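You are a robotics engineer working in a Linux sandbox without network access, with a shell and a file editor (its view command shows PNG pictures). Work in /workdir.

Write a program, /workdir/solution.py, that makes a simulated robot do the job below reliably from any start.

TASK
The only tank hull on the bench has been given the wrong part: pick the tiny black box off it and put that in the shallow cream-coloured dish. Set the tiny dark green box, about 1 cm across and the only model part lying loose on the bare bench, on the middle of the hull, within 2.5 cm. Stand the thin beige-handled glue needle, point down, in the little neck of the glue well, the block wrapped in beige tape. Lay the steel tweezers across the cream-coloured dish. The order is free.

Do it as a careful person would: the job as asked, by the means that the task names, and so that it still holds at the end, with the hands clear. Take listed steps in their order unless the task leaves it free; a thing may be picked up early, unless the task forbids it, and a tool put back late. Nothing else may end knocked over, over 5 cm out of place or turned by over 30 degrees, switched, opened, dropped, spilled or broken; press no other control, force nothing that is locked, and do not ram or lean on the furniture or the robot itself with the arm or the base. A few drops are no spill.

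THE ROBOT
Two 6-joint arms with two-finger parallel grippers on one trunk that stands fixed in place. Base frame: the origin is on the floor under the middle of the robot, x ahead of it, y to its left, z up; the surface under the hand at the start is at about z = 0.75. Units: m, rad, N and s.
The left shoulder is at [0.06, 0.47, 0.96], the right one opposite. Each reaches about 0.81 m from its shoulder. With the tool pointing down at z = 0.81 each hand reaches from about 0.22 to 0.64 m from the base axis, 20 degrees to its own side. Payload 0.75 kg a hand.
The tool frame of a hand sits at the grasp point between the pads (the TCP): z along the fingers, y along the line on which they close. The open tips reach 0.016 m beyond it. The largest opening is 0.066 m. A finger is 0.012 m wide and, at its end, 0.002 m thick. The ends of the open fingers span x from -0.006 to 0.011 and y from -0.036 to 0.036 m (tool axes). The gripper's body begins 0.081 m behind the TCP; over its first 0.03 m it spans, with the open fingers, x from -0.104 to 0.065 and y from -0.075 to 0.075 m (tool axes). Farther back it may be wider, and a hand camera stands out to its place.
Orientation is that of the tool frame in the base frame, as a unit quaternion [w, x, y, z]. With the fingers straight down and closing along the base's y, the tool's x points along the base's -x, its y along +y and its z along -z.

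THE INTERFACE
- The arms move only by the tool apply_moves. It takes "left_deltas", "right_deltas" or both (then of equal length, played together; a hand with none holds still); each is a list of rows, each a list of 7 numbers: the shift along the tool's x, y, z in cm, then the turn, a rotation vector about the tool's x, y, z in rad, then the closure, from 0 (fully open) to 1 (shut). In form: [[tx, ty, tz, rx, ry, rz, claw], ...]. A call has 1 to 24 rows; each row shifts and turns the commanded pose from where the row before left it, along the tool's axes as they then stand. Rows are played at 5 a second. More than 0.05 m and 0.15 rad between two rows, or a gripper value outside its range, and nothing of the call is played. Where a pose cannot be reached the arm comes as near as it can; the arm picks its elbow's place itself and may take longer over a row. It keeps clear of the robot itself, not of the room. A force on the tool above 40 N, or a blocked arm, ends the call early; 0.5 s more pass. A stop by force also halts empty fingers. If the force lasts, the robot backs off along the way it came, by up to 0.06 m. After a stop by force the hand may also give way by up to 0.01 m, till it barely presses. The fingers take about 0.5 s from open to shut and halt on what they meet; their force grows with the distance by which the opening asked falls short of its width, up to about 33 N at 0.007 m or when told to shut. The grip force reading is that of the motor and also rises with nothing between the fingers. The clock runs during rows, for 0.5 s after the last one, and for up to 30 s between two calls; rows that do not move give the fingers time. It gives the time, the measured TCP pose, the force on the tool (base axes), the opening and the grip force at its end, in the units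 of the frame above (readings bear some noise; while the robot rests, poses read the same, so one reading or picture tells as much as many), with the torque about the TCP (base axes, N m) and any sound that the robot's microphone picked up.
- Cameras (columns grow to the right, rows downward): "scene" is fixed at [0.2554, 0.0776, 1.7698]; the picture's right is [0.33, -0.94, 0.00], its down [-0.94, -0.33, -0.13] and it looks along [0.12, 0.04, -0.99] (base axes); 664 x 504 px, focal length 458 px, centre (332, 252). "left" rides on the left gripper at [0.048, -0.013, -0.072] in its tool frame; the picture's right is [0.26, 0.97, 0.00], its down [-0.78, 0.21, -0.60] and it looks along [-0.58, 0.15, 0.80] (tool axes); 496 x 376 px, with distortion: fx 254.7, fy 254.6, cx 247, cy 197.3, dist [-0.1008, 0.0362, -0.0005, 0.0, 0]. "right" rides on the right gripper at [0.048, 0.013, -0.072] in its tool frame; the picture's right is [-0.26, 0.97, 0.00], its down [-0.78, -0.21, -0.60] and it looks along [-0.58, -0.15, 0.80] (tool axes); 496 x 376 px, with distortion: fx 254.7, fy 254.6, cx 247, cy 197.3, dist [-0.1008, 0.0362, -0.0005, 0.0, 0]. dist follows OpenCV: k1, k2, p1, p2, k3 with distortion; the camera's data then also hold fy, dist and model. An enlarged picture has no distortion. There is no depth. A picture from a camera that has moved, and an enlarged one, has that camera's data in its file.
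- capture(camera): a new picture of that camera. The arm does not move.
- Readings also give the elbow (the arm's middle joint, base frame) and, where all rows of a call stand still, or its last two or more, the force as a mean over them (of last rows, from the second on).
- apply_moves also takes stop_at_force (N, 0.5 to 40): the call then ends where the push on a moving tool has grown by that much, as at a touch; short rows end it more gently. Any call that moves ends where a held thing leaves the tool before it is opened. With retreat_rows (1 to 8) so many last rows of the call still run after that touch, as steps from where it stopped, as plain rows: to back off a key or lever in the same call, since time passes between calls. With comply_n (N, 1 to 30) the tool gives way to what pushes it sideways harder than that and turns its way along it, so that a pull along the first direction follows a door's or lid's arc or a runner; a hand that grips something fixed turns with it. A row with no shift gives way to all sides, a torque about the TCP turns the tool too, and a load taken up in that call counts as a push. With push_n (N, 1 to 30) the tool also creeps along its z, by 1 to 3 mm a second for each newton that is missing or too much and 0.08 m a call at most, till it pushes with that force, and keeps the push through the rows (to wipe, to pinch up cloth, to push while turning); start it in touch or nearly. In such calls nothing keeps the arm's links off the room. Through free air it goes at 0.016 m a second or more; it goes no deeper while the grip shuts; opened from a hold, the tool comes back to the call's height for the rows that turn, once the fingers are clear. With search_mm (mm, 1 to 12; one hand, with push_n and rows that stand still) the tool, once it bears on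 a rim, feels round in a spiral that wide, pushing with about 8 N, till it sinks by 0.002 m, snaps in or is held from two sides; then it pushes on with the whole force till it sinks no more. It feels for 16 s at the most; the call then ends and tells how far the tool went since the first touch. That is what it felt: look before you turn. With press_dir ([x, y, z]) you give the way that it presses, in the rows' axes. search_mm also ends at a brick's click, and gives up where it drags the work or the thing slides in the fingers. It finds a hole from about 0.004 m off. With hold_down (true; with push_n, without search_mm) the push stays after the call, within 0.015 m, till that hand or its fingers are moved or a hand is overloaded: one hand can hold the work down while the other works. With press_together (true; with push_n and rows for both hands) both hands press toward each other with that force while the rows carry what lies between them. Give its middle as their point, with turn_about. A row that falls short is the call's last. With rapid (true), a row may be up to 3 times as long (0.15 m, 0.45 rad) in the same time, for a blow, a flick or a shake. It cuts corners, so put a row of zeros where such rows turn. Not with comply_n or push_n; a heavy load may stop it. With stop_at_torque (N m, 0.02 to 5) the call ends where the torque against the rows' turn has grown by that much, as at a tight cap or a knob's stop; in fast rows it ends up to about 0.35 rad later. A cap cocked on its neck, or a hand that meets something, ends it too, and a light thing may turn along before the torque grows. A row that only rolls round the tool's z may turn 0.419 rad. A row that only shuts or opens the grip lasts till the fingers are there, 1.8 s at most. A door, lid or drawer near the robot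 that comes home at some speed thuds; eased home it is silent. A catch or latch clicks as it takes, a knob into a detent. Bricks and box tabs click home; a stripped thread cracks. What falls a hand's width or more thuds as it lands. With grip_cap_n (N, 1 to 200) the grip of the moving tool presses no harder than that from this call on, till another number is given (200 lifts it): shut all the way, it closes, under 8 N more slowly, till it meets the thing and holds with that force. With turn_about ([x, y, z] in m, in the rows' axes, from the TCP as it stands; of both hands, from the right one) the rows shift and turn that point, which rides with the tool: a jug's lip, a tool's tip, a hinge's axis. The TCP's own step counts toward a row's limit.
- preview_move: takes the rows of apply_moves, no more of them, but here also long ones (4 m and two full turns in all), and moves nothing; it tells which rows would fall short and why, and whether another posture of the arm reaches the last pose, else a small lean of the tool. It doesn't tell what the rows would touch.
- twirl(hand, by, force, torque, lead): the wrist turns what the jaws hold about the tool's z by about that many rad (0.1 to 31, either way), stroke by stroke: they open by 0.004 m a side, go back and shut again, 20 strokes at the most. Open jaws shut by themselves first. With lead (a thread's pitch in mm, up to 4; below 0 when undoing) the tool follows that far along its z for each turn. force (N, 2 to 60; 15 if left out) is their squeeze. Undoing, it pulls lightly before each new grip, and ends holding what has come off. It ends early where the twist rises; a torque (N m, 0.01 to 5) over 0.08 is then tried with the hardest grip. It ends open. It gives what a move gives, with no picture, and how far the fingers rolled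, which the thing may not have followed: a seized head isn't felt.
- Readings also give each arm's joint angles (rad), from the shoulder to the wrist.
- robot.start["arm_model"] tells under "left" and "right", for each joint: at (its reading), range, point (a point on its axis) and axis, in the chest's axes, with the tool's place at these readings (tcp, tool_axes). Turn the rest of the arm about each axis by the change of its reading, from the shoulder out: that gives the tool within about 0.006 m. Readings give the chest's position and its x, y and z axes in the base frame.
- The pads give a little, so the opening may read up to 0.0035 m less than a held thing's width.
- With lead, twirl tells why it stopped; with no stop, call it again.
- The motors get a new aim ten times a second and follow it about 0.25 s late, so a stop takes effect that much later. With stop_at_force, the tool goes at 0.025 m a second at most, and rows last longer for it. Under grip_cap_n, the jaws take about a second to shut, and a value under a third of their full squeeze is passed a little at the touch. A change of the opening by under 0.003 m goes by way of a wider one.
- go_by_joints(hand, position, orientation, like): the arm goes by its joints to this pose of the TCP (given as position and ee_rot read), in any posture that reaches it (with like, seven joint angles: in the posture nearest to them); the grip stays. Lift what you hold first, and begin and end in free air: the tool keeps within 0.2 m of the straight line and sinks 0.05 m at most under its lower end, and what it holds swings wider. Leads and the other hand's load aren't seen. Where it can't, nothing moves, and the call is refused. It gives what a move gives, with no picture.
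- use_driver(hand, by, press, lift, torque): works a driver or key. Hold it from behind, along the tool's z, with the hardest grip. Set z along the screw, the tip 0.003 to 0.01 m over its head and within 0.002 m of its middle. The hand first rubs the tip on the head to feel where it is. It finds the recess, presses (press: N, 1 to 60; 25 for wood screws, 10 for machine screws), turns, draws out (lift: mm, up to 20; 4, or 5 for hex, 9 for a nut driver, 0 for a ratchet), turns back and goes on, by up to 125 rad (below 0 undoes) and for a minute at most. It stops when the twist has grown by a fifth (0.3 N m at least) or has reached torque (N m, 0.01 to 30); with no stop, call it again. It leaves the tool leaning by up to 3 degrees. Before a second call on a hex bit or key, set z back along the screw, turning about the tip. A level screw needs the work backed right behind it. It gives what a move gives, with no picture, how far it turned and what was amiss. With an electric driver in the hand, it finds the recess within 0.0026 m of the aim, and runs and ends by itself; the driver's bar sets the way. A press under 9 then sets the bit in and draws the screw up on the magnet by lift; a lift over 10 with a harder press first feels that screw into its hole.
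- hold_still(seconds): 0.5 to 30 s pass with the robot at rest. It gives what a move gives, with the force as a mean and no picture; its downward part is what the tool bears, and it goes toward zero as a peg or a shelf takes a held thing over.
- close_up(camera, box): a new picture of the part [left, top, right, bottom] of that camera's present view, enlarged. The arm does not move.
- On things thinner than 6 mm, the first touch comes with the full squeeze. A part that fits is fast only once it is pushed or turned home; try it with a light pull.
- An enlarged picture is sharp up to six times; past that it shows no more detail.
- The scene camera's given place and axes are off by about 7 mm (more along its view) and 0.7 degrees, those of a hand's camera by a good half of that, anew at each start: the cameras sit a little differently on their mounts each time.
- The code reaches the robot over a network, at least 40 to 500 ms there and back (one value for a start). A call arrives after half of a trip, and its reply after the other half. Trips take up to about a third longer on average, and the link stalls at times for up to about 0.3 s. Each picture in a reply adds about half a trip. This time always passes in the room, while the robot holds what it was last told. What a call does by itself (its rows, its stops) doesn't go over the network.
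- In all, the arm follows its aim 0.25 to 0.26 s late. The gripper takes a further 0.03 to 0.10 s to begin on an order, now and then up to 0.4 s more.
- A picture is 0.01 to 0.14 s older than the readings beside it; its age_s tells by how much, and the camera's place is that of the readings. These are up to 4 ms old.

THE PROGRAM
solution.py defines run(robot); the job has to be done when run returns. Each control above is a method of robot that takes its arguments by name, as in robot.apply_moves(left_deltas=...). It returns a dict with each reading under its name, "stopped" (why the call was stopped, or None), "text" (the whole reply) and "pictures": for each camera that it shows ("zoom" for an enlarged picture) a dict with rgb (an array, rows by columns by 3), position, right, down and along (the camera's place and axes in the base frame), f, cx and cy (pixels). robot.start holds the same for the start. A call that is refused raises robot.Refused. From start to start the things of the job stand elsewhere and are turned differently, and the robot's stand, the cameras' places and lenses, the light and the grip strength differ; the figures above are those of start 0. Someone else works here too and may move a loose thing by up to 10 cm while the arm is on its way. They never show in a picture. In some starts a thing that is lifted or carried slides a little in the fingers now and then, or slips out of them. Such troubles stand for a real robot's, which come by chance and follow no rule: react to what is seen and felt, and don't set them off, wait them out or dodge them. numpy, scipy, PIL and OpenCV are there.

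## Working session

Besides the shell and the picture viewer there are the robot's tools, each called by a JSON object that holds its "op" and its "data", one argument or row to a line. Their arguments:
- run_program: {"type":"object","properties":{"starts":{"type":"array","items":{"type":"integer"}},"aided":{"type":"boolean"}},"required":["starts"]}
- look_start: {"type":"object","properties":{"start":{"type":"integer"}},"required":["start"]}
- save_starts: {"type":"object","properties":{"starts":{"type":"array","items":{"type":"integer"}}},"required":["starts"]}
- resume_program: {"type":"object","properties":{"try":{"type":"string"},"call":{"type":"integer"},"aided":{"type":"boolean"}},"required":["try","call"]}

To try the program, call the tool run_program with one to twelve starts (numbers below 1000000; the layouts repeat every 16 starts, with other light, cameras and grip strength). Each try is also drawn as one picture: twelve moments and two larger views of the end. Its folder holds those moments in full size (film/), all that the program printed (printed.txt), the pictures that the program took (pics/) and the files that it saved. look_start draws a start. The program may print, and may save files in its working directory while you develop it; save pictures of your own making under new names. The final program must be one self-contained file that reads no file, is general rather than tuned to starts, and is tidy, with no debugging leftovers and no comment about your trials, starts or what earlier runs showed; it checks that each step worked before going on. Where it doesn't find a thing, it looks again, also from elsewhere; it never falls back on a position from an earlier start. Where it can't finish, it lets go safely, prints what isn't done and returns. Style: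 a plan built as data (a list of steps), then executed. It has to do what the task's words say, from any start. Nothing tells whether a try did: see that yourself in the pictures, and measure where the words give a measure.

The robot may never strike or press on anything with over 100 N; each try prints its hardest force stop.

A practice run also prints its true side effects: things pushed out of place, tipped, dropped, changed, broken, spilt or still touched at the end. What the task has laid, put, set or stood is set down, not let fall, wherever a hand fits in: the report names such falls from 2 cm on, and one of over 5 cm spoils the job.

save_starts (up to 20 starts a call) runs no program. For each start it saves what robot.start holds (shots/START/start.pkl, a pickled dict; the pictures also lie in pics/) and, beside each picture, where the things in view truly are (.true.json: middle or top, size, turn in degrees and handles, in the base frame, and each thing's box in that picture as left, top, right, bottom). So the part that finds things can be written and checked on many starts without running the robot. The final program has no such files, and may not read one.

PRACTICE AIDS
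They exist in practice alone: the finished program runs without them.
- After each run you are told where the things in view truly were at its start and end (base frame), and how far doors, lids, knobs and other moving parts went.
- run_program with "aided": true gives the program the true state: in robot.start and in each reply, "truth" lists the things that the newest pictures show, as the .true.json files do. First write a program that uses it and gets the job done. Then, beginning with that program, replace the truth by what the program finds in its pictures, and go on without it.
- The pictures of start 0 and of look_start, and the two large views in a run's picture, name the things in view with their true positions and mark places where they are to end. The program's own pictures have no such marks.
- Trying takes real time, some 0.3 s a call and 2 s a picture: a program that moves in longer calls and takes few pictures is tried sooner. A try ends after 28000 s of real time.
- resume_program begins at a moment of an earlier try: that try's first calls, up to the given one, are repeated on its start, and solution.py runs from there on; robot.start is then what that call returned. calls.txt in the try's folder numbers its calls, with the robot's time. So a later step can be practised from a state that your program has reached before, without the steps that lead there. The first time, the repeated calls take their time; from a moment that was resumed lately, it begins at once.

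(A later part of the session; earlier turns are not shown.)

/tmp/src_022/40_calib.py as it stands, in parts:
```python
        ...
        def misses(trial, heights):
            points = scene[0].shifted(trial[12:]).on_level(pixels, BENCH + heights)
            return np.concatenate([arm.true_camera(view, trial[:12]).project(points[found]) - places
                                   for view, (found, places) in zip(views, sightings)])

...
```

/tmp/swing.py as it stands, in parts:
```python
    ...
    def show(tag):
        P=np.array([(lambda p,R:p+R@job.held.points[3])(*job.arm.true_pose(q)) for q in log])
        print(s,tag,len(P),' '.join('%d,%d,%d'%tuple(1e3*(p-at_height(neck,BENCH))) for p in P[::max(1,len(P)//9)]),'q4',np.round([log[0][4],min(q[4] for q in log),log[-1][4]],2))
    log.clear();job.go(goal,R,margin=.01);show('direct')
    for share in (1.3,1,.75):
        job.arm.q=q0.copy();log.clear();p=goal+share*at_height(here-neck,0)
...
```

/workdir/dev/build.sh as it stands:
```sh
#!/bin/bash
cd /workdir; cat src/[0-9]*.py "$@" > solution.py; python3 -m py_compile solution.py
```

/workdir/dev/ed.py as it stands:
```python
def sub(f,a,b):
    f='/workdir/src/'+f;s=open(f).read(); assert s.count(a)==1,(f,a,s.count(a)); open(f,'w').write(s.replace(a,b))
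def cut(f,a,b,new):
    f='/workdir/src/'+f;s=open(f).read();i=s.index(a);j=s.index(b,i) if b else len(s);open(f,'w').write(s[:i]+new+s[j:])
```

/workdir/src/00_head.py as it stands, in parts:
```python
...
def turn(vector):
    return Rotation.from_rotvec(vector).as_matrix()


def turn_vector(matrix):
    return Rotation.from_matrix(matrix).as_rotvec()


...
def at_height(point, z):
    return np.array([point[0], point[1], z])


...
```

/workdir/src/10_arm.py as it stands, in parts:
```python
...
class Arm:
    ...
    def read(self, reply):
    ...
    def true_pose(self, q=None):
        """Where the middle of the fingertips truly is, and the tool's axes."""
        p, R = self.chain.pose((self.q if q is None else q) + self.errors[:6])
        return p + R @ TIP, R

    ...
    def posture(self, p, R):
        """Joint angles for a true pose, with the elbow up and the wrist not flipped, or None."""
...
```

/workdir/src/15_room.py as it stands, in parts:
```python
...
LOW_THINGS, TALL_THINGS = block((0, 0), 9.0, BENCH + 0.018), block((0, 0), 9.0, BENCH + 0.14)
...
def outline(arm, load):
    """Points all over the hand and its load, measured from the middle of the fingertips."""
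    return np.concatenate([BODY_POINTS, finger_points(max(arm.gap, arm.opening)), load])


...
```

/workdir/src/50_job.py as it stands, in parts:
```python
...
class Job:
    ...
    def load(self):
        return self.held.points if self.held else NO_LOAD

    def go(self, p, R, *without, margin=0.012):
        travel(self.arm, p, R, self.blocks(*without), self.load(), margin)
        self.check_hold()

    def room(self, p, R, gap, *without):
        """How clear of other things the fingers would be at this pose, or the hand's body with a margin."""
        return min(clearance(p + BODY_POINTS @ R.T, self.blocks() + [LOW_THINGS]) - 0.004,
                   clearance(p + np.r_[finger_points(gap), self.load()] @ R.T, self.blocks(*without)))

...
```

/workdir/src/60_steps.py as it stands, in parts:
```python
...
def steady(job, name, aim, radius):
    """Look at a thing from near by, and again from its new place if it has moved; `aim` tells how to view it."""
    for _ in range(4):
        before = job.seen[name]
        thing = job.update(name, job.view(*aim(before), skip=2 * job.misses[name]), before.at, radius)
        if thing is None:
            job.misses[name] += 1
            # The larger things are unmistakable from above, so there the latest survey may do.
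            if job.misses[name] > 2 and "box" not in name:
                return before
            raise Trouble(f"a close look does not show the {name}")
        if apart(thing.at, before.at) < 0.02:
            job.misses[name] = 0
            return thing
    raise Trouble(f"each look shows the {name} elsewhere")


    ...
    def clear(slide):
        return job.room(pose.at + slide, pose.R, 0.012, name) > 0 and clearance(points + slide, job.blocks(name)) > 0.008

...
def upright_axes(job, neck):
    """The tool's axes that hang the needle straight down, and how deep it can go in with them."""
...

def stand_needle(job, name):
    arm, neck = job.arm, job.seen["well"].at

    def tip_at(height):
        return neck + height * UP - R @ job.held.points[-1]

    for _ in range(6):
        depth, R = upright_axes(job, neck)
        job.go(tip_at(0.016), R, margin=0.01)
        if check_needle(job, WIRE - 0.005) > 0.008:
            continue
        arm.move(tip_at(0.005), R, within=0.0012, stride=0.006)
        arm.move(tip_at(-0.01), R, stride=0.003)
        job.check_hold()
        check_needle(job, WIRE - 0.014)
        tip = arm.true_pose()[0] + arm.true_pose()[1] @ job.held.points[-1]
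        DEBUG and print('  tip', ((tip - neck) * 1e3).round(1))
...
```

```bash
cd /workdir/dev; export OMP_NUM_THREADS=1; cp -r ../src /tmp/src_037; python3 - <<'E'
from ed import *
sub('60_steps.py','''def stand_needle(job, name):
''','''def swing_upright(job, R):
    """Turn the hand to these axes in stages, low over the place where it is, as far as there is room."""
    p, start = job.arm.true_pose()
    for part in (0.4, 1.0):
        axes = turn(part * turn_vector(R @ start.T)) @ start
        lowest = (outline(job.arm, job.load()) @ axes.T)[:, 2].min()
        places = [at_height(p, LOW_THINGS.top + spare - lowest) for spare in (0.015, 0.035)]
        place = next((at for at in places if job.room(at, axes, 0.004) > 0.01 and job.arm.posture(at, axes) is not None), None)
        if place is not None:
            job.go(place, axes)


def stand_needle(job, name):
''')
sub('60_steps.py','''    for _ in range(6):
        depth, R = upright_axes(job, neck)
''','''    swing_upright(job, upright_axes(job, neck)[1])
    for _ in range(6):
        depth, R = upright_axes(job, neck)
''')
sub('60_steps.py','''            if job.misses[name] > 2 and "box" not in name:
''','''            if job.misses[name] > 2 and name in ("hull", "dish", "tweezers"):
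''')
E
./build.sh dev/dbg.py; python3 - <<'E'
s=open('/tmp/swing.py').read()
i=s.index("    for share in (1.3")
s=s[:i]+"    job.arm.q=q0.copy();log.clear();swing_upright(job,R);show('swing');log.clear();job.go(goal,R,margin=.01);show('   then')\n"
open('/tmp/swing.py','w').write(s)
E
python3 /tmp/swing.py
```

```text
0 direct 26 -5,114,44 -5,114,78 -5,114,112 -11,96,113 -25,58,87 -38,22,72 -47,-7,66 -49,-30,68 -44,-42,76 -33,-41,89 -17,-27,105 0,0,125 0,0,104 q4 [ 1.42 -0.68 -0.68]
0 swing 25 -3,113,29 -1,111,36 -2,111,47 -5,113,61 -5,113,76 -5,113,107 -13,90,88 -18,75,78 -18,71,77 -14,78,83 -8,97,96 -5,110,93 -5,110,82 q4 [ 1.28 -0.93 -0.93]
0    then 5 1,84,86 4,57,91 4,28,97 0,0,104 0,0,104 q4 [-0.87 -0.87 -0.68]
2 direct 27 -45,74,45 -45,74,97 -45,74,149 -43,25,108 -40,-14,88 -32,-37,88 -18,-37,104 -3,-13,133 0,0,118 q4 [ 1.13 -0.96 -0.96]
2 swing 24 -42,73,33 -39,71,46 -40,71,62 -46,73,81 -46,73,94 -50,59,97 -56,38,84 -57,29,79 -54,31,81 -49,45,90 -45,69,105 -45,69,82 q4 [ 0.99 -1.24 -1.24]
2    then 4 -29,46,87 -14,23,94 0,0,104 0,0,104 q4 [-1.15 -1.15 -0.96]
9 direct 28 -31,77,45 -31,77,97 -31,77,149 -41,31,108 -51,-11,88 -50,-40,86 -38,-48,100 -16,-28,124 0,0,131 0,0,104 q4 [ 1.38 -0.75 -0.75]
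9 swing 25 -29,75,29 -27,73,36 -28,73,47 -31,76,61 -31,76,76 -31,76,107 -42,51,88 -47,35,78 -47,31,77 -42,39,83 -35,58,96 -31,72,93 -31,72,82 q4 [ 1.23 -0.98 -0.98]
9    then 4 -19,48,87 -8,24,95 0,0,104 0,0,104 q4 [-0.9  -0.9  -0.75]
12 direct 26 -6,115,44 -6,115,78 -6,115,112 -10,98,113 -20,64,87 -28,32,71 -34,4,63 -35,-16,64 -31,-28,71 -23,-30,85 -11,-20,103 0,0,125 0,0,104 q4 [ 1.28 -0.77 -0.77]
12 swing 25 -5,114,29 -5,112,36 -6,112,47 -7,114,61 -7,114,76 -7,114,107 -6,96,87 -5,86,77 -4,83,75 -4,88,81 -5,101,95 -6,111,93 -6,111,82 q4 [ 1.14 -1.05 -1.05]
12    then 5 1,85,86 5,58,91 5,29,97 0,0,104 0,0,104 q4 [-0.98 -0.98 -0.77]
```

```bash
cd /workdir; ls; wc -l src/*; cat dev/build.sh; cat dev/dbg.py; grep -n DEBUG src/* | wc -l
```

```text
__pycache__
dev
pics
runs
shots
solution.py
src
start0
v
   63 src/00_head.py
  271 src/10_arm.py
   96 src/15_room.py
  105 src/20_camera.py
   73 src/30_sheet.py
   66 src/35_find.py
  183 src/36_things.py
  105 src/40_calib.py
  178 src/50_job.py
   88 src/55_locate.py
  451 src/60_steps.py
   66 src/70_run.py
 1745 total
#!/bin/bash
cd /workdir; cat src/[0-9]*.py "$@" > solution.py; python3 -m py_compile solution.py
DEBUG = 1
STATE = None
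_run = run
def run(robot):
    import builtins, sys, time, traceback, pickle, base64
    out = open('full.txt', 'w'); real = builtins.print; t0 = time.time()
    def pr(*a, **k):
        real(*a, file=out, flush=True)
        if str(a[0]).startswith(('Trouble', 'Not done')): real(*a)
    globals()['print'] = pr
    class Proxy:
        n = 0; wall = collections.Counter()
        def __getattr__(self, k):
            f = getattr(robot, k)
            if k in ('start', 'Refused'): return f
            def call(**kw):
                t = time.time(); Proxy.n += 1
                try: return f(**kw)
                finally: Proxy.wall[k] += round(time.time() - t, 1)
            return call
    proxy = Proxy(); survey = Job.survey
    def saving(job):
        arms = [{k: (v if k != 'reply' else {'t': 0}) for k, v in a.__dict__.items() if k not in ('robot', 'chain')} for a in (job.arm, job.helper)]
        rest = {k: v for k, v in job.__dict__.items() if k not in ('robot', 'arm', 'helper', 'map', 'first_sheet', 'grips')}
        pickle.dump((arms, rest), open(f'state_{Proxy.n}.pkl', 'wb')); pr('-- call', Proxy.n)
        survey(job)
    Job.survey = saving
    try:
        if STATE:
            arms, rest = pickle.loads(base64.b64decode(STATE))
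            job = Job.__new__(Job); job.handled = {'green box'}; job.grips = []; job.misses = collections.Counter(); job.__dict__.update(rest); job.robot = proxy; job.map = []; job.first_sheet = None
            job.arm, job.helper = Arm.__new__(Arm), Arm.__new__(Arm)
            for a, d in zip((job.arm, job.helper), arms):
                a.__dict__.update(d); a.robot = proxy; a.chain = Chain(robot.start, a.side)
            work(job); attempt(job, job.step_aside); pr('Trouble? no; placed', [job.placed(s.thing) for s in PLAN])
        else: _run(proxy)
    except Exception: pr('Trouble CRASH', traceback.format_exc()[-700:])
    pr('real s', round(time.time() - t0), 'cpu', round(time.process_time()), {k: round(v) for k, v in Proxy.wall.items()}, Proxy.n)
26
```

```bash
cd /workdir; cat src/00_head.py src/10_arm.py src/15_room.py src/20_camera.py
```

```text
"""Model bench job: swap the box on the tank hull, stow the tweezers and the glue needle.

The scene camera maps the bench. The left hand's camera is registered against that map to find
how the arm's readings differ from its true pose. Each step of PLAN then looks, acts and checks.
Units are metres and radians, in the base frame.
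"""
import collections
import contextlib
import copy
import itertools
from types import SimpleNamespace as Thing

import cv2
import numpy as np
from scipy.optimize import least_squares
from scipy.spatial.transform import Rotation

DEBUG = False
BENCH = 0.75
UP = np.array([0.0, 0.0, 1.0])


class Trouble(Exception):
    """A step did not go as planned and has to be looked at again."""


# ---------------------------------------------------------------- geometry

def turn(vector):
    return Rotation.from_rotvec(vector).as_matrix()


def turn_vector(matrix):
    return Rotation.from_matrix(matrix).as_rotvec()


def unit(v):
    v = np.asarray(v, float)
    return v / np.linalg.norm(v, axis=-1, keepdims=True)


def heading(angle):
    return np.array([np.cos(angle), np.sin(angle), 0.0])


def bearing(v):
    return np.arctan2(v[1], v[0])


def at_height(point, z):
    return np.array([point[0], point[1], z])


def apart(a, b):
    """Distance of two points as seen from above."""
    return float(np.hypot(a[0] - b[0], a[1] - b[1]))


def tool_axes(facing, pitch=0.0, roll=0.0):
    """Fingers down, the camera looking toward `facing`; pitch swings the fingertips that way."""
    return turn(UP * facing) @ turn([roll, 0, 0]) @ turn([0, -pitch, 0]) @ np.diag([-1.0, 1.0, -1.0])


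# ---------------------------------------------------------------- the arm

JOINTS = [0, 1, 3, 4, 5, 6]
TIP = np.array([0.004, 0.0, 0.016])
FULL_GAP = 0.066
STRAIGHT = 0.15
NEGLIGIBLE = np.array([0.0008, 0.001, 0.001, 0.002, 0.002, 0.005])


class Chain:
    """Kinematics of one arm, as its motors read it."""

    def __init__(self, start, side):
        model, chest = start["arm_model"][side], np.array(start["chest position"])
        self.zero = np.array(model["at"])[JOINTS]
        self.limits = np.array(model["range"])[JOINTS]
        self.points = np.array(model["point"])[JOINTS] + chest
        self.axes = unit(np.array(model["axis"])[JOINTS])
        self.cross = np.array([np.cross(np.eye(3), a) for a in self.axes])
        self.tcp = np.array(model["tcp"]) + chest
        self.span = np.linalg.norm(np.diff(self.points[[1, 2, 4]], axis=0), axis=1).sum()
        self.tool = Rotation.from_matrix(np.array(model["tool_axes"]).T).as_matrix()

    def links(self, q):
        """TCP, tool axes, and a point and the direction of each joint's axis."""
        R, t, points, axes = np.eye(3), np.zeros(3), [], []
        for axis, K, point, angle in zip(self.axes, self.cross, self.points, q - self.zero):
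            axes.append(R @ axis)
            points.append(R @ point + t)
            step = np.eye(3) + np.sin(angle) * K + (1 - np.cos(angle)) * K @ K
            t = t + R @ (point - step @ point)
            R = R @ step
        return R @ self.tcp + t, R @ self.tool, np.array(points), np.array(axes)

    def pose(self, q):
        return self.links(q)[:2]

    def solve(self, p, R, q, pose=None):
        """Joint angles near q that give this pose, or None."""
        q = np.array(q, float)
        for _ in range(40):
            here, axes_now, points, axes = self.links(q)
            if pose:
                here, axes_now = pose(q)
            miss = np.r_[p - here, turn_vector(R @ axes_now.T)]
            if abs(miss).max() < 2e-5:
                return q
            J = np.vstack([np.cross(axes, here - points).T, axes.T])
            step = np.linalg.solve(J.T @ J + 1e-6 * np.eye(6), J.T @ miss)
            q += step * min(1.0, 0.4 / abs(step).max())
        return None


class Arm:
    """Moves the fingertips of one arm to true poses, in spite of joint friction and reading errors."""

    def __init__(self, robot, side):
        self.robot, self.side = robot, side
        self.chain = Chain(robot.start, side)
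        self.errors = np.zeros(12)  # six joint offsets, then the shift and turn of the camera on its mount
        self.gap = FULL_GAP
        # A joint moves only when its command leads it by more than `slack` either side of `bias`.
        self.bias = np.array([0.0, -0.011, 0.006, 0.0, -0.005, 0.0])
        self.slack = np.array([0.003, 0.017, 0.007, 0.003, 0.004, 0.003])
        self.doubt = np.array([np.diag([0.01, 0.4 * slack]) ** 2 for slack in self.slack])
        self.read(robot.start)
        self.command = self.q.copy()
        camera, (p, R) = Camera(robot.start["pictures"][side]), self.read_pose
        self.mount = R.T @ (camera.p - p), R.T @ camera.R

    def read(self, reply):
        self.reply = reply
        w, x, y, z = reply[self.side + "_ee_rot"]
        self.read_pose = np.array(reply[self.side + "_position"]), Rotation.from_quat([x, y, z, w]).as_matrix()
        coarse = np.array(reply[self.side + "_joint angles"])[JOINTS]
        fine = self.chain.solve(*self.read_pose, coarse)
        self.q = coarse if fine is None or abs(fine - coarse).max() > 0.02 else fine
        self.opening, self.squeeze = reply[self.side + "_finger_gap"], reply[self.side + "_grasp_force"]

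    def true_pose(self, q=None):
        """Where the middle of the fingertips truly is, and the tool's axes."""
        p, R = self.chain.pose((self.q if q is None else q) + self.errors[:6])
        return p + R @ TIP, R

    def true_camera(self, camera, errors=None):
        errors = self.errors if errors is None else errors
        p, R = self.chain.pose(camera.q + errors[:6])
        return camera.placed(p + R @ (self.mount[0] + errors[6:9]), R @ turn(errors[9:]) @ self.mount[1])

    def look(self, box=None):
        """A picture by the hand's camera, or a close-up of a part, with the fingers masked out."""
        if box is None:
            camera = Camera(self.robot.capture(camera=self.side)["pictures"][self.side])
        else:
            camera = Camera(self.robot.close_up(camera=self.side, box=box)["pictures"]["zoom"])
        R = camera.R @ self.mount[1].T
        q = self.chain.solve(camera.p - R @ self.mount[0], R, self.q)
        if box is None and q is not None and abs(q - self.q).max() < 0.02:
            self.q = q
        camera.q = self.q
        camera = self.true_camera(camera)
        p, R = self.true_pose()
        hidden = np.zeros(camera.rgb.shape[:2], np.uint8)
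        for finger in finger_corners(self.opening, spare=0.001):
            outline = camera.project(p + between(finger[:-4]) @ R.T)
            cv2.fillConvexPoly(hidden, cv2.convexHull(np.clip(outline, -3000, 3000).astype(np.int32)), 1)
        camera.usable = ~grow(hidden, 2)
        return camera

    def examine(self, point, radius):
        """A picture, and a close-up of what lies within that radius of a point."""
        whole = self.look()
        frame = np.array(whole.rgb.shape[1::-1])
        reach = 1.15 * radius * whole.focal[0] / ((point - whole.p) @ whole.R[:, 2])
        half = frame / 2 * np.clip(2 * reach / frame[1], 1 / 6, 0.7)
        middle = np.clip(whole.project(point), half, frame - half)
        return [whole, expose_like(self.look([int(v) for v in (*(middle - half), *(middle + half))]), whole)]

    def joints_for(self, p, R, near=None, margin=0.04):
        q = self.chain.solve(p, R, self.q if near is None else near, self.true_pose)
        if q is None or (q < self.chain.limits[:, 0] + margin).any() or (q > self.chain.limits[:, 1] - margin).any():
            return None
        return q

    def rows(self, start, goal):
        """Rows that lead from one joint command to another, each with the command it ends on."""
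        (p0, R0), (p1, R1) = self.chain.pose(start), self.chain.pose(goal)
        shift, swing = R0.T @ (p1 - p0), turn_vector(R0.T @ R1)
        if np.linalg.norm(shift) > 0.048 or np.linalg.norm(swing) > 0.145:
            return self.rows(start, (start + goal) / 2) + self.rows((start + goal) / 2, goal)
        return [([*map(float, 100 * shift), *map(float, swing), float(np.clip(1 - self.gap / FULL_GAP, 0, 1))], goal)]

    def by_rows(self, commands, **options):
        steps = [step for pair in zip([self.command, *commands], commands) for step in self.rows(*pair)]
        for first in range(0, len(steps), 24):
            rows, reached = zip(*steps[first:first + 24])
            self.read(self.robot.apply_moves(**{self.side + "_deltas": list(rows)}, **options))
            self.command = reached[-1]
            self.check_played()

    def by_joints(self, command):
        p, R = self.chain.pose(command)
        self.read(self.robot.go_by_joints(hand=self.side, position=p.tolist(), like=np.insert(command, 2, 0.0).tolist(),
                                          orientation=np.roll(Rotation.from_matrix(R).as_quat(), 1).tolist()))
        self.command = command

    def check_played(self):
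        """After a call that ended early, give the arm a known command again."""
        reason = self.reply["stopped"] or ("out of reach" in self.reply["text"] and "out of reach")
        if reason:
            DEBUG and print('  STOP', [l for l in self.reply['text'].split('\n') if not l.startswith(('right_', 'chest'))])
            self.command = self.q
            with contextlib.suppress(self.robot.Refused):
                self.by_joints(self.q + self.bias)
            self.doubt[:, 0, 0] += 0.005 ** 2
            raise Trouble(f"the {self.side} arm was stopped: {reason}")

    def play(self, commands):
        """Send joint commands. Rows cannot take the wrist through straight, so that stretch goes by the joints."""
        bends = np.array([command[4] for command in [self.command, *commands]])
        straight = np.minimum(bends[:-1] * np.sign(bends[1:]), abs(bends[1:])) < STRAIGHT
        for is_straight, stretch in itertools.groupby(zip(straight, commands), key=lambda pair: pair[0]):
            stretch = [command for _, command in stretch]
            if is_straight:
                self.by_joints(stretch[-1])
                self.check_played()
            else:
                self.by_rows(stretch)

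    def follow(self, path):
        """Take the joints through these angles, leading each by its friction."""
        start, commands = self.q, []
        last, lead, sense = start, self.command - start, np.zeros(6)
        for q in path:
            moving = abs(q - last) > NEGLIGIBLE
            sense = np.where(moving, np.sign(q - last), sense)
            new_lead = np.where(moving, self.bias + sense * self.slack, lead)
            if not commands and abs(new_lead - lead).max() > 0.006:
                commands.append(start + lead + 0.85 * (new_lead - lead))
            last, lead = np.where(moving, q, last), new_lead
            commands.append(last + lead)
        self.play(commands)
        return start, last, sense

    def learn(self, start, aim, sense):
        """One Kalman step for each joint's bias and slack, from how far it stopped short."""
        self.doubt[:, 0, 0] += (0.03 * min(abs(aim - start).max(), 0.6)) ** 2 + 0.001 ** 2
        effect = np.c_[abs(sense), sense]
        spread = np.einsum("jab,jb->ja", self.doubt, effect)
        gain = spread / ((spread * effect).sum(1, keepdims=True) + 0.002 ** 2)
        stuck = abs(self.q - start) < 0.0005
        short = np.clip(aim - self.q + 0.002 * sense * stuck, -0.03, 0.03)
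        self.bias += gain[:, 0] * short
        self.slack = np.clip(self.slack + gain[:, 1] * short, 0.001, 0.035)
        self.doubt -= gain[:, :, None] * spread[:, None, :]

    def line(self, p, R, stride, near=None, partly=False):
        """Joint angles along the straight line to this pose; None, or the first part, if that fails."""
        q = self.q if near is None else near
        p0, R0 = self.true_pose(q)
        swing = turn_vector(R @ R0.T)
        count = int(max(1, np.ceil(np.linalg.norm(p - p0) / stride), np.ceil(np.linalg.norm(swing) / 0.1)))
        path = []
        for share in np.arange(1, count + 1) / count:
            following = self.joints_for(p0 + share * (p - p0), turn(share * swing) @ R0, q, margin=0.02)
            if following is None or abs(following - q).max() > 0.6:
                return path if partly else None
            path.append(following)
            q = following
        return path

    def move(self, p, R, within=None, stride=0.02, touching=False):
        """Go straight to a true pose; with `within`, correct until that near. Returns what is left to go."""
        for _ in range(6):
            path = self.line(p, R, stride)
            if path is None:
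                raise Trouble(f"the {self.side} arm cannot reach {np.round(p, 3)}")
            outcome = self.follow(path + path[-1:] * 2)
            if not touching:
                self.learn(*outcome)
            left = p - self.true_pose()[0]
            DEBUG > 1 and print('   move', np.round(p, 4), np.round(left * 1e3, 1), 'touch' * touching)
            if within is None or np.linalg.norm(left * (1, 1, 0.5)) < within:
                break
        return left

    def posture(self, p, R):
        """Joint angles for a true pose, with the elbow up and the wrist not flipped, or None."""
        chain = self.chain
        wrist = p - 0.216 * R[:, 2] - chain.points[1]
        if np.linalg.norm(wrist) > chain.span + 0.01:
            return None
        seed = np.array([bearing(wrist) * chain.axes[0, 2], 0.3, 1.8, 0.0, 1.0, 0.0])
        axes = chain.links(seed)[3]
        forearm = unit(np.cross(axes[2], axes[3]))
        seed[4] = np.copysign(1.0, forearm @ R[:, 2] * (forearm @ chain.pose(seed)[1][:, 2]))
        now = chain.pose(seed)[1]
        seed[5] = bearing(now.T @ R[:, 0]) * np.sign(chain.links(seed)[3][5] @ now[:, 2])
        q = self.joints_for(p, R, seed)
        return q if q is not None and abs(q[4]) > 2 * STRAIGHT else None

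    def sweep(self, goal, start=None):
        """Joint angles evenly from here to the goal, in strides that fit a row."""
        start = self.q if start is None else start
        poses = [self.chain.pose(q) for q in np.linspace(start, goal, 7)]
        pace = max(max(np.linalg.norm(b[0] - a[0]) / 0.035, np.linalg.norm(turn_vector(b[1] @ a[1].T)) / 0.11)
                   for a, b in zip(poses, poses[1:]))
        count = int(np.ceil(max(6 * pace, abs(goal - start).max() / 0.15, 1)))
        return list(np.linspace(start, goal, count + 1)[1:])

    def grip(self, gap, **options):
        """Ask for this opening and wait until the fingers are there or have halted."""
        self.gap = gap
        for _ in range(4):
            before = self.opening
            self.by_rows([self.command] * 3, **options)
            if abs(self.opening - gap) < 0.001 or abs(self.opening - before) < 0.0003:
                break

    def height(self):
        return self.true_pose()[0][2]

    def push(self, shift):
        """Move the command on by this shift, whether or not the hand has followed it so far."""
        p, R = self.true_pose()
        q = self.joints_for(p + shift, R, margin=0.0)
        if q is None:
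            raise Trouble(f"the {self.side} arm is at the end of its reach")
        self.by_rows([self.command + q - self.q] * 2)


# ---------------------------------------------------------------- the hand's shape, and room to move it

# Cross-sections of a finger in tool axes: z, thickness, and the span in x of its inner and its outer face.
FINGER = [(0.016, 0.002, (-0.001, 0.009), (-0.001, 0.009)), (0.006, 0.006, (-0.005, 0.011), (-0.003, 0.009)),
          (-0.035, 0.022, (-0.020, 0.020), (-0.012, 0.014)), (-0.055, 0.032, (-0.028, 0.025), (-0.016, 0.018)),
          (-0.078, 0.040, (-0.029, 0.031), (-0.029, 0.031))]
# Opposite corners of the rail, camera, motor, bracket and wrist, in tool axes.
BODY = [((-0.022, -0.078, -0.108), (0.033, 0.078, -0.078)), ((0.030, -0.036, -0.105), (0.066, 0.012, -0.068)),
        ((-0.045, -0.035, -0.140), (0.030, 0.035, -0.088)), ((-0.115, -0.028, -0.150), (-0.045, 0.028, -0.098)),
        ((-0.040, -0.040, -0.250), (0.040, 0.040, -0.140))]


def finger_corners(gap, spare=0.0):
    """The corners of each finger's cross-sections, measured from the middle of the fingertips."""
    return [np.array([(x + grown, side * (gap / 2 + y), z + spare) for z, thickness, inner, outer in FINGER
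                      for y, span in ((-spare, inner), (thickness + spare, outer))
                      for x, grown in zip(span, (-spare, spare))]) - TIP for side in (-1, 1)]


def between(corners):
    """Points along the edges that join successive cross-sections."""
    return np.linspace(corners[:-4], corners[4:], 5).reshape(-1, 3)


def finger_points(gap):
    corners = [between(finger).reshape(-1, 4, 3) for finger in finger_corners(gap)]
    return np.concatenate([np.linspace(c[:, :2], c[:, 2:], 4).reshape(-1, 3) for c in corners])


def box_points(low, high):
    steps = [np.linspace(a, b, int((b - a) / 0.02) + 2) for a, b in zip(low, high)]
    points = np.array(list(itertools.product(*steps)))
    return points[(np.isclose(points, low) | np.isclose(points, high)).any(1)] - TIP


BODY_POINTS = np.concatenate([box_points(*box) for box in BODY])


def block(centre, radius, top, angle=0.0, half=(0.0, 0.0)):
    """An upright obstacle: all within `radius` of a rectangle with these half sides, up to the height `top`."""
    return Thing(centre=np.array(centre[:2]), radius=radius, top=top, axes=turn(angle * UP)[:2, :2], half=half)


def clearances(points, blocks):
    """The least distance from these points to each block; below zero inside it."""
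    def outside(a, b):
        return np.where((a > 0) & (b > 0), np.hypot(a, b), np.maximum(a, b))

    sides = [outside(*(abs((points[:, :2] - b.centre) @ b.axes) - b.half).T) - b.radius for b in blocks]
    return np.array([outside(side, points[:, 2] - b.top).min() for side, b in zip(sides, blocks)])


def clearance(points, blocks):
    return clearances(points, blocks).min(initial=1.0)


LOW_THINGS, TALL_THINGS = block((0, 0), 9.0, BENCH + 0.018), block((0, 0), 9.0, BENCH + 0.14)
NO_LOAD = np.zeros((0, 3))


def outline(arm, load):
    """Points all over the hand and its load, measured from the middle of the fingertips."""
    return np.concatenate([BODY_POINTS, finger_points(max(arm.gap, arm.opening)), load])


def travel(arm, p, R, blocks, load=NO_LOAD, margin=0.015):
    """Take the hand and its load to a pose by the lowest of a few routes that is clear."""
    shape = outline(arm, load)

    def room(q):
        here, axes = arm.true_pose(q)
        return clearances(here + shape @ axes.T, blocks + [LOW_THINGS])

    goal = arm.posture(p, R)
    if goal is None:
        raise Trouble(f"the {arm.side} arm cannot reach {np.round(p, 3)}")
    at_ends = np.minimum(room(arm.q), room(goal))
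    wanted = np.minimum(margin, at_ends - 0.2 * abs(at_ends) - 0.001)
    ends = [(arm.true_pose(), arm.q), ((p, R), goal)]
    best, most = None, -1.0
    for level in [0.0, 0.785, 0.80, 0.82, 0.84, 0.86, 0.88, 0.90, 0.93, 0.96, 1.0, 1.05]:
        ramps = [[q] + (arm.line(at_height(at, level), axes, 0.02, q, partly=True) if level > at[2] else [])
                 for (at, axes), q in ends]
        across = arm.sweep(ramps[1][-1], ramps[0][-1])
        path = ramps[0][1:] + across + ramps[1][-2::-1]
        spare = min((room(q) - wanted).min() for q in path)
        if spare > most:
            best, most = path, spare
        if spare >= 0:
            break
    if most < -0.6 * margin:
        raise Trouble(f"there is no clear way to {np.round(p, 3)}")
    DEBUG > 1 and print('   travel', level, round(most, 4), len(best))
    arm.learn(*arm.follow(best + [goal]))


# ---------------------------------------------------------------- pictures

class Camera:
    """One picture and the place it was taken from."""

    def __init__(self, picture):
        self.rgb = np.asarray(picture["rgb"], np.uint8)
        self.p = np.array(picture["position"], float)
        self.R = Rotation.from_matrix(np.array([picture[k] for k in ("right", "down", "along")]).T).as_matrix()
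        self.focal = np.array([picture["f"], picture.get("fy", picture["f"])], float)
        self.centre = np.array([picture["cx"], picture["cy"]], float) - 0.5
        self.lens = np.array(picture.get("dist", np.zeros(5)), float)
        self.usable = np.ones(self.rgb.shape[:2], bool)

    def placed(self, p, R):
        other = copy.copy(self)
        other.p, other.R = p, R
        return other

    def shifted(self, error):
        return self.placed(self.p + error[:3], turn(error[3:]) @ self.R)

    def project(self, points):
        local = (np.asarray(points, float) - self.p) @ self.R
        depth = np.maximum(local[..., 2], 1e-4)
        x, y = local[..., 0] / depth, local[..., 1] / depth
        if self.lens.any():
            k1, k2, p1, p2, k3 = self.lens
            r = np.minimum(x * x + y * y, 4.0)
            gain = 1 + r * (k1 + r * (k2 + r * k3))
            x, y = x * gain + 2 * p1 * x * y + p2 * (r + 2 * x * x), y * gain + p1 * (r + 2 * y * y) + 2 * p2 * x * y
        return np.stack([x, y], -1) * self.focal + self.centre

    def ray(self, pixels):
        flat = (np.asarray(pixels, float) - self.centre) / self.focal
        if self.lens.any():
            flat = cv2.undistortPoints(flat.reshape(-1, 1, 2), np.eye(3), self.lens).reshape(flat.shape)
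        return unit(np.concatenate([flat, np.ones(flat.shape[:-1] + (1,))], -1) @ self.R.T)

    def on_level(self, pixels, z):
        ray = self.ray(pixels)
        return self.p + ray * ((z - self.p[2]) / ray[..., 2])[..., None]


class Grid:
    """A flat rectangle of the room as an image: its x is up, its y is left. It lies level unless given other axes."""

    def __init__(self, low, high, step, axes=np.eye(3)):
        self.corner, self.step, self.axes = np.array(high[:2], float), step, axes
        self.shape = tuple(np.round((self.corner - low[:2]) / step).astype(int))

    @classmethod
    def around(cls, point, radius, step, axes=np.eye(3)):
        return cls(point[:2] - radius, point[:2] + radius, step, axes)

    def world(self, pixels, z=BENCH):
        flat = self.corner - np.asarray(pixels, float)[..., ::-1] * self.step
        return np.concatenate([flat, np.zeros(flat.shape[:-1] + (1,)) + z], -1)

    def pixel(self, points):
        return ((self.corner - np.asarray(points)[..., :2]) / self.step)[..., ::-1]

    def points(self, z=BENCH):
        return self.world(np.dstack(np.mgrid[:self.shape[0], :self.shape[1]][::-1]), z)

    def draw(self, camera, image, z):
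        """The camera's image laid onto the level z, and which part of that it shows."""
        where = camera.project(self.points(z) @ self.axes).astype(np.float32)
        return (cv2.remap(image, where, None, cv2.INTER_LINEAR, borderMode=cv2.BORDER_REPLICATE),
                cv2.remap(camera.usable.astype(np.uint8), where, None, cv2.INTER_NEAREST) > 0)


WORK_LOW, WORK_HIGH = np.array([0.17, -0.16]), np.array([0.80, 0.53])


def expose_like(tile, whole):
    """Undo the exposure that a close-up chose for itself."""
    pixels = np.dstack(np.mgrid[4:tile.rgb.shape[0]:8, 4:tile.rgb.shape[1]:8][::-1])
    there = whole.project(tile.p + tile.ray(pixels)).astype(np.float32)
    ratio = (cv2.remap(whole.rgb, there, None, cv2.INTER_LINEAR) + 1.0) / (tile.rgb[4::8, 4::8] + 1.0)
    tile.rgb = tile.rgb * np.median(ratio, axis=(0, 1)).astype(np.float32)
    return tile


def scene_tiles(robot, whole, low, high, detail=0.0006):
    """Close-ups by the scene camera that together cover this part of the bench."""
    rows, columns = whole.rgb.shape[:2]
    wanted = whole.project(Grid(low, high, 0.01).points().reshape(-1, 3))
    wanted = wanted[(wanted >= 0).all(1) & (wanted < (columns, rows)).all(1)]
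    if not len(wanted):
        return []
    share = float(np.clip(detail * whole.focal[0] / (whole.p[2] - BENCH), 1 / 6, 1))
    size = np.array([columns, rows]) * share
    first, last = wanted.min(0) - 2, wanted.max(0) + 2
    counts = np.ceil((last - first) / (size - 4)).astype(int)
    corners = [np.linspace(a, b - s, n) if n > 1 else [(a + b - s) / 2] for a, b, s, n in zip(first, last, size, counts)]
    tiles = []
    for corner in itertools.product(*corners):
        corner = np.clip(corner, 0, (columns, rows) - size)
        if ((wanted >= corner) & (wanted <= corner + size)).all(1).any():
            box = [int(v) for v in (*corner, *(corner + size))]
            tiles.append(expose_like(Camera(robot.close_up(camera="scene", box=box)["pictures"]["zoom"]), whole))
    return tiles
```

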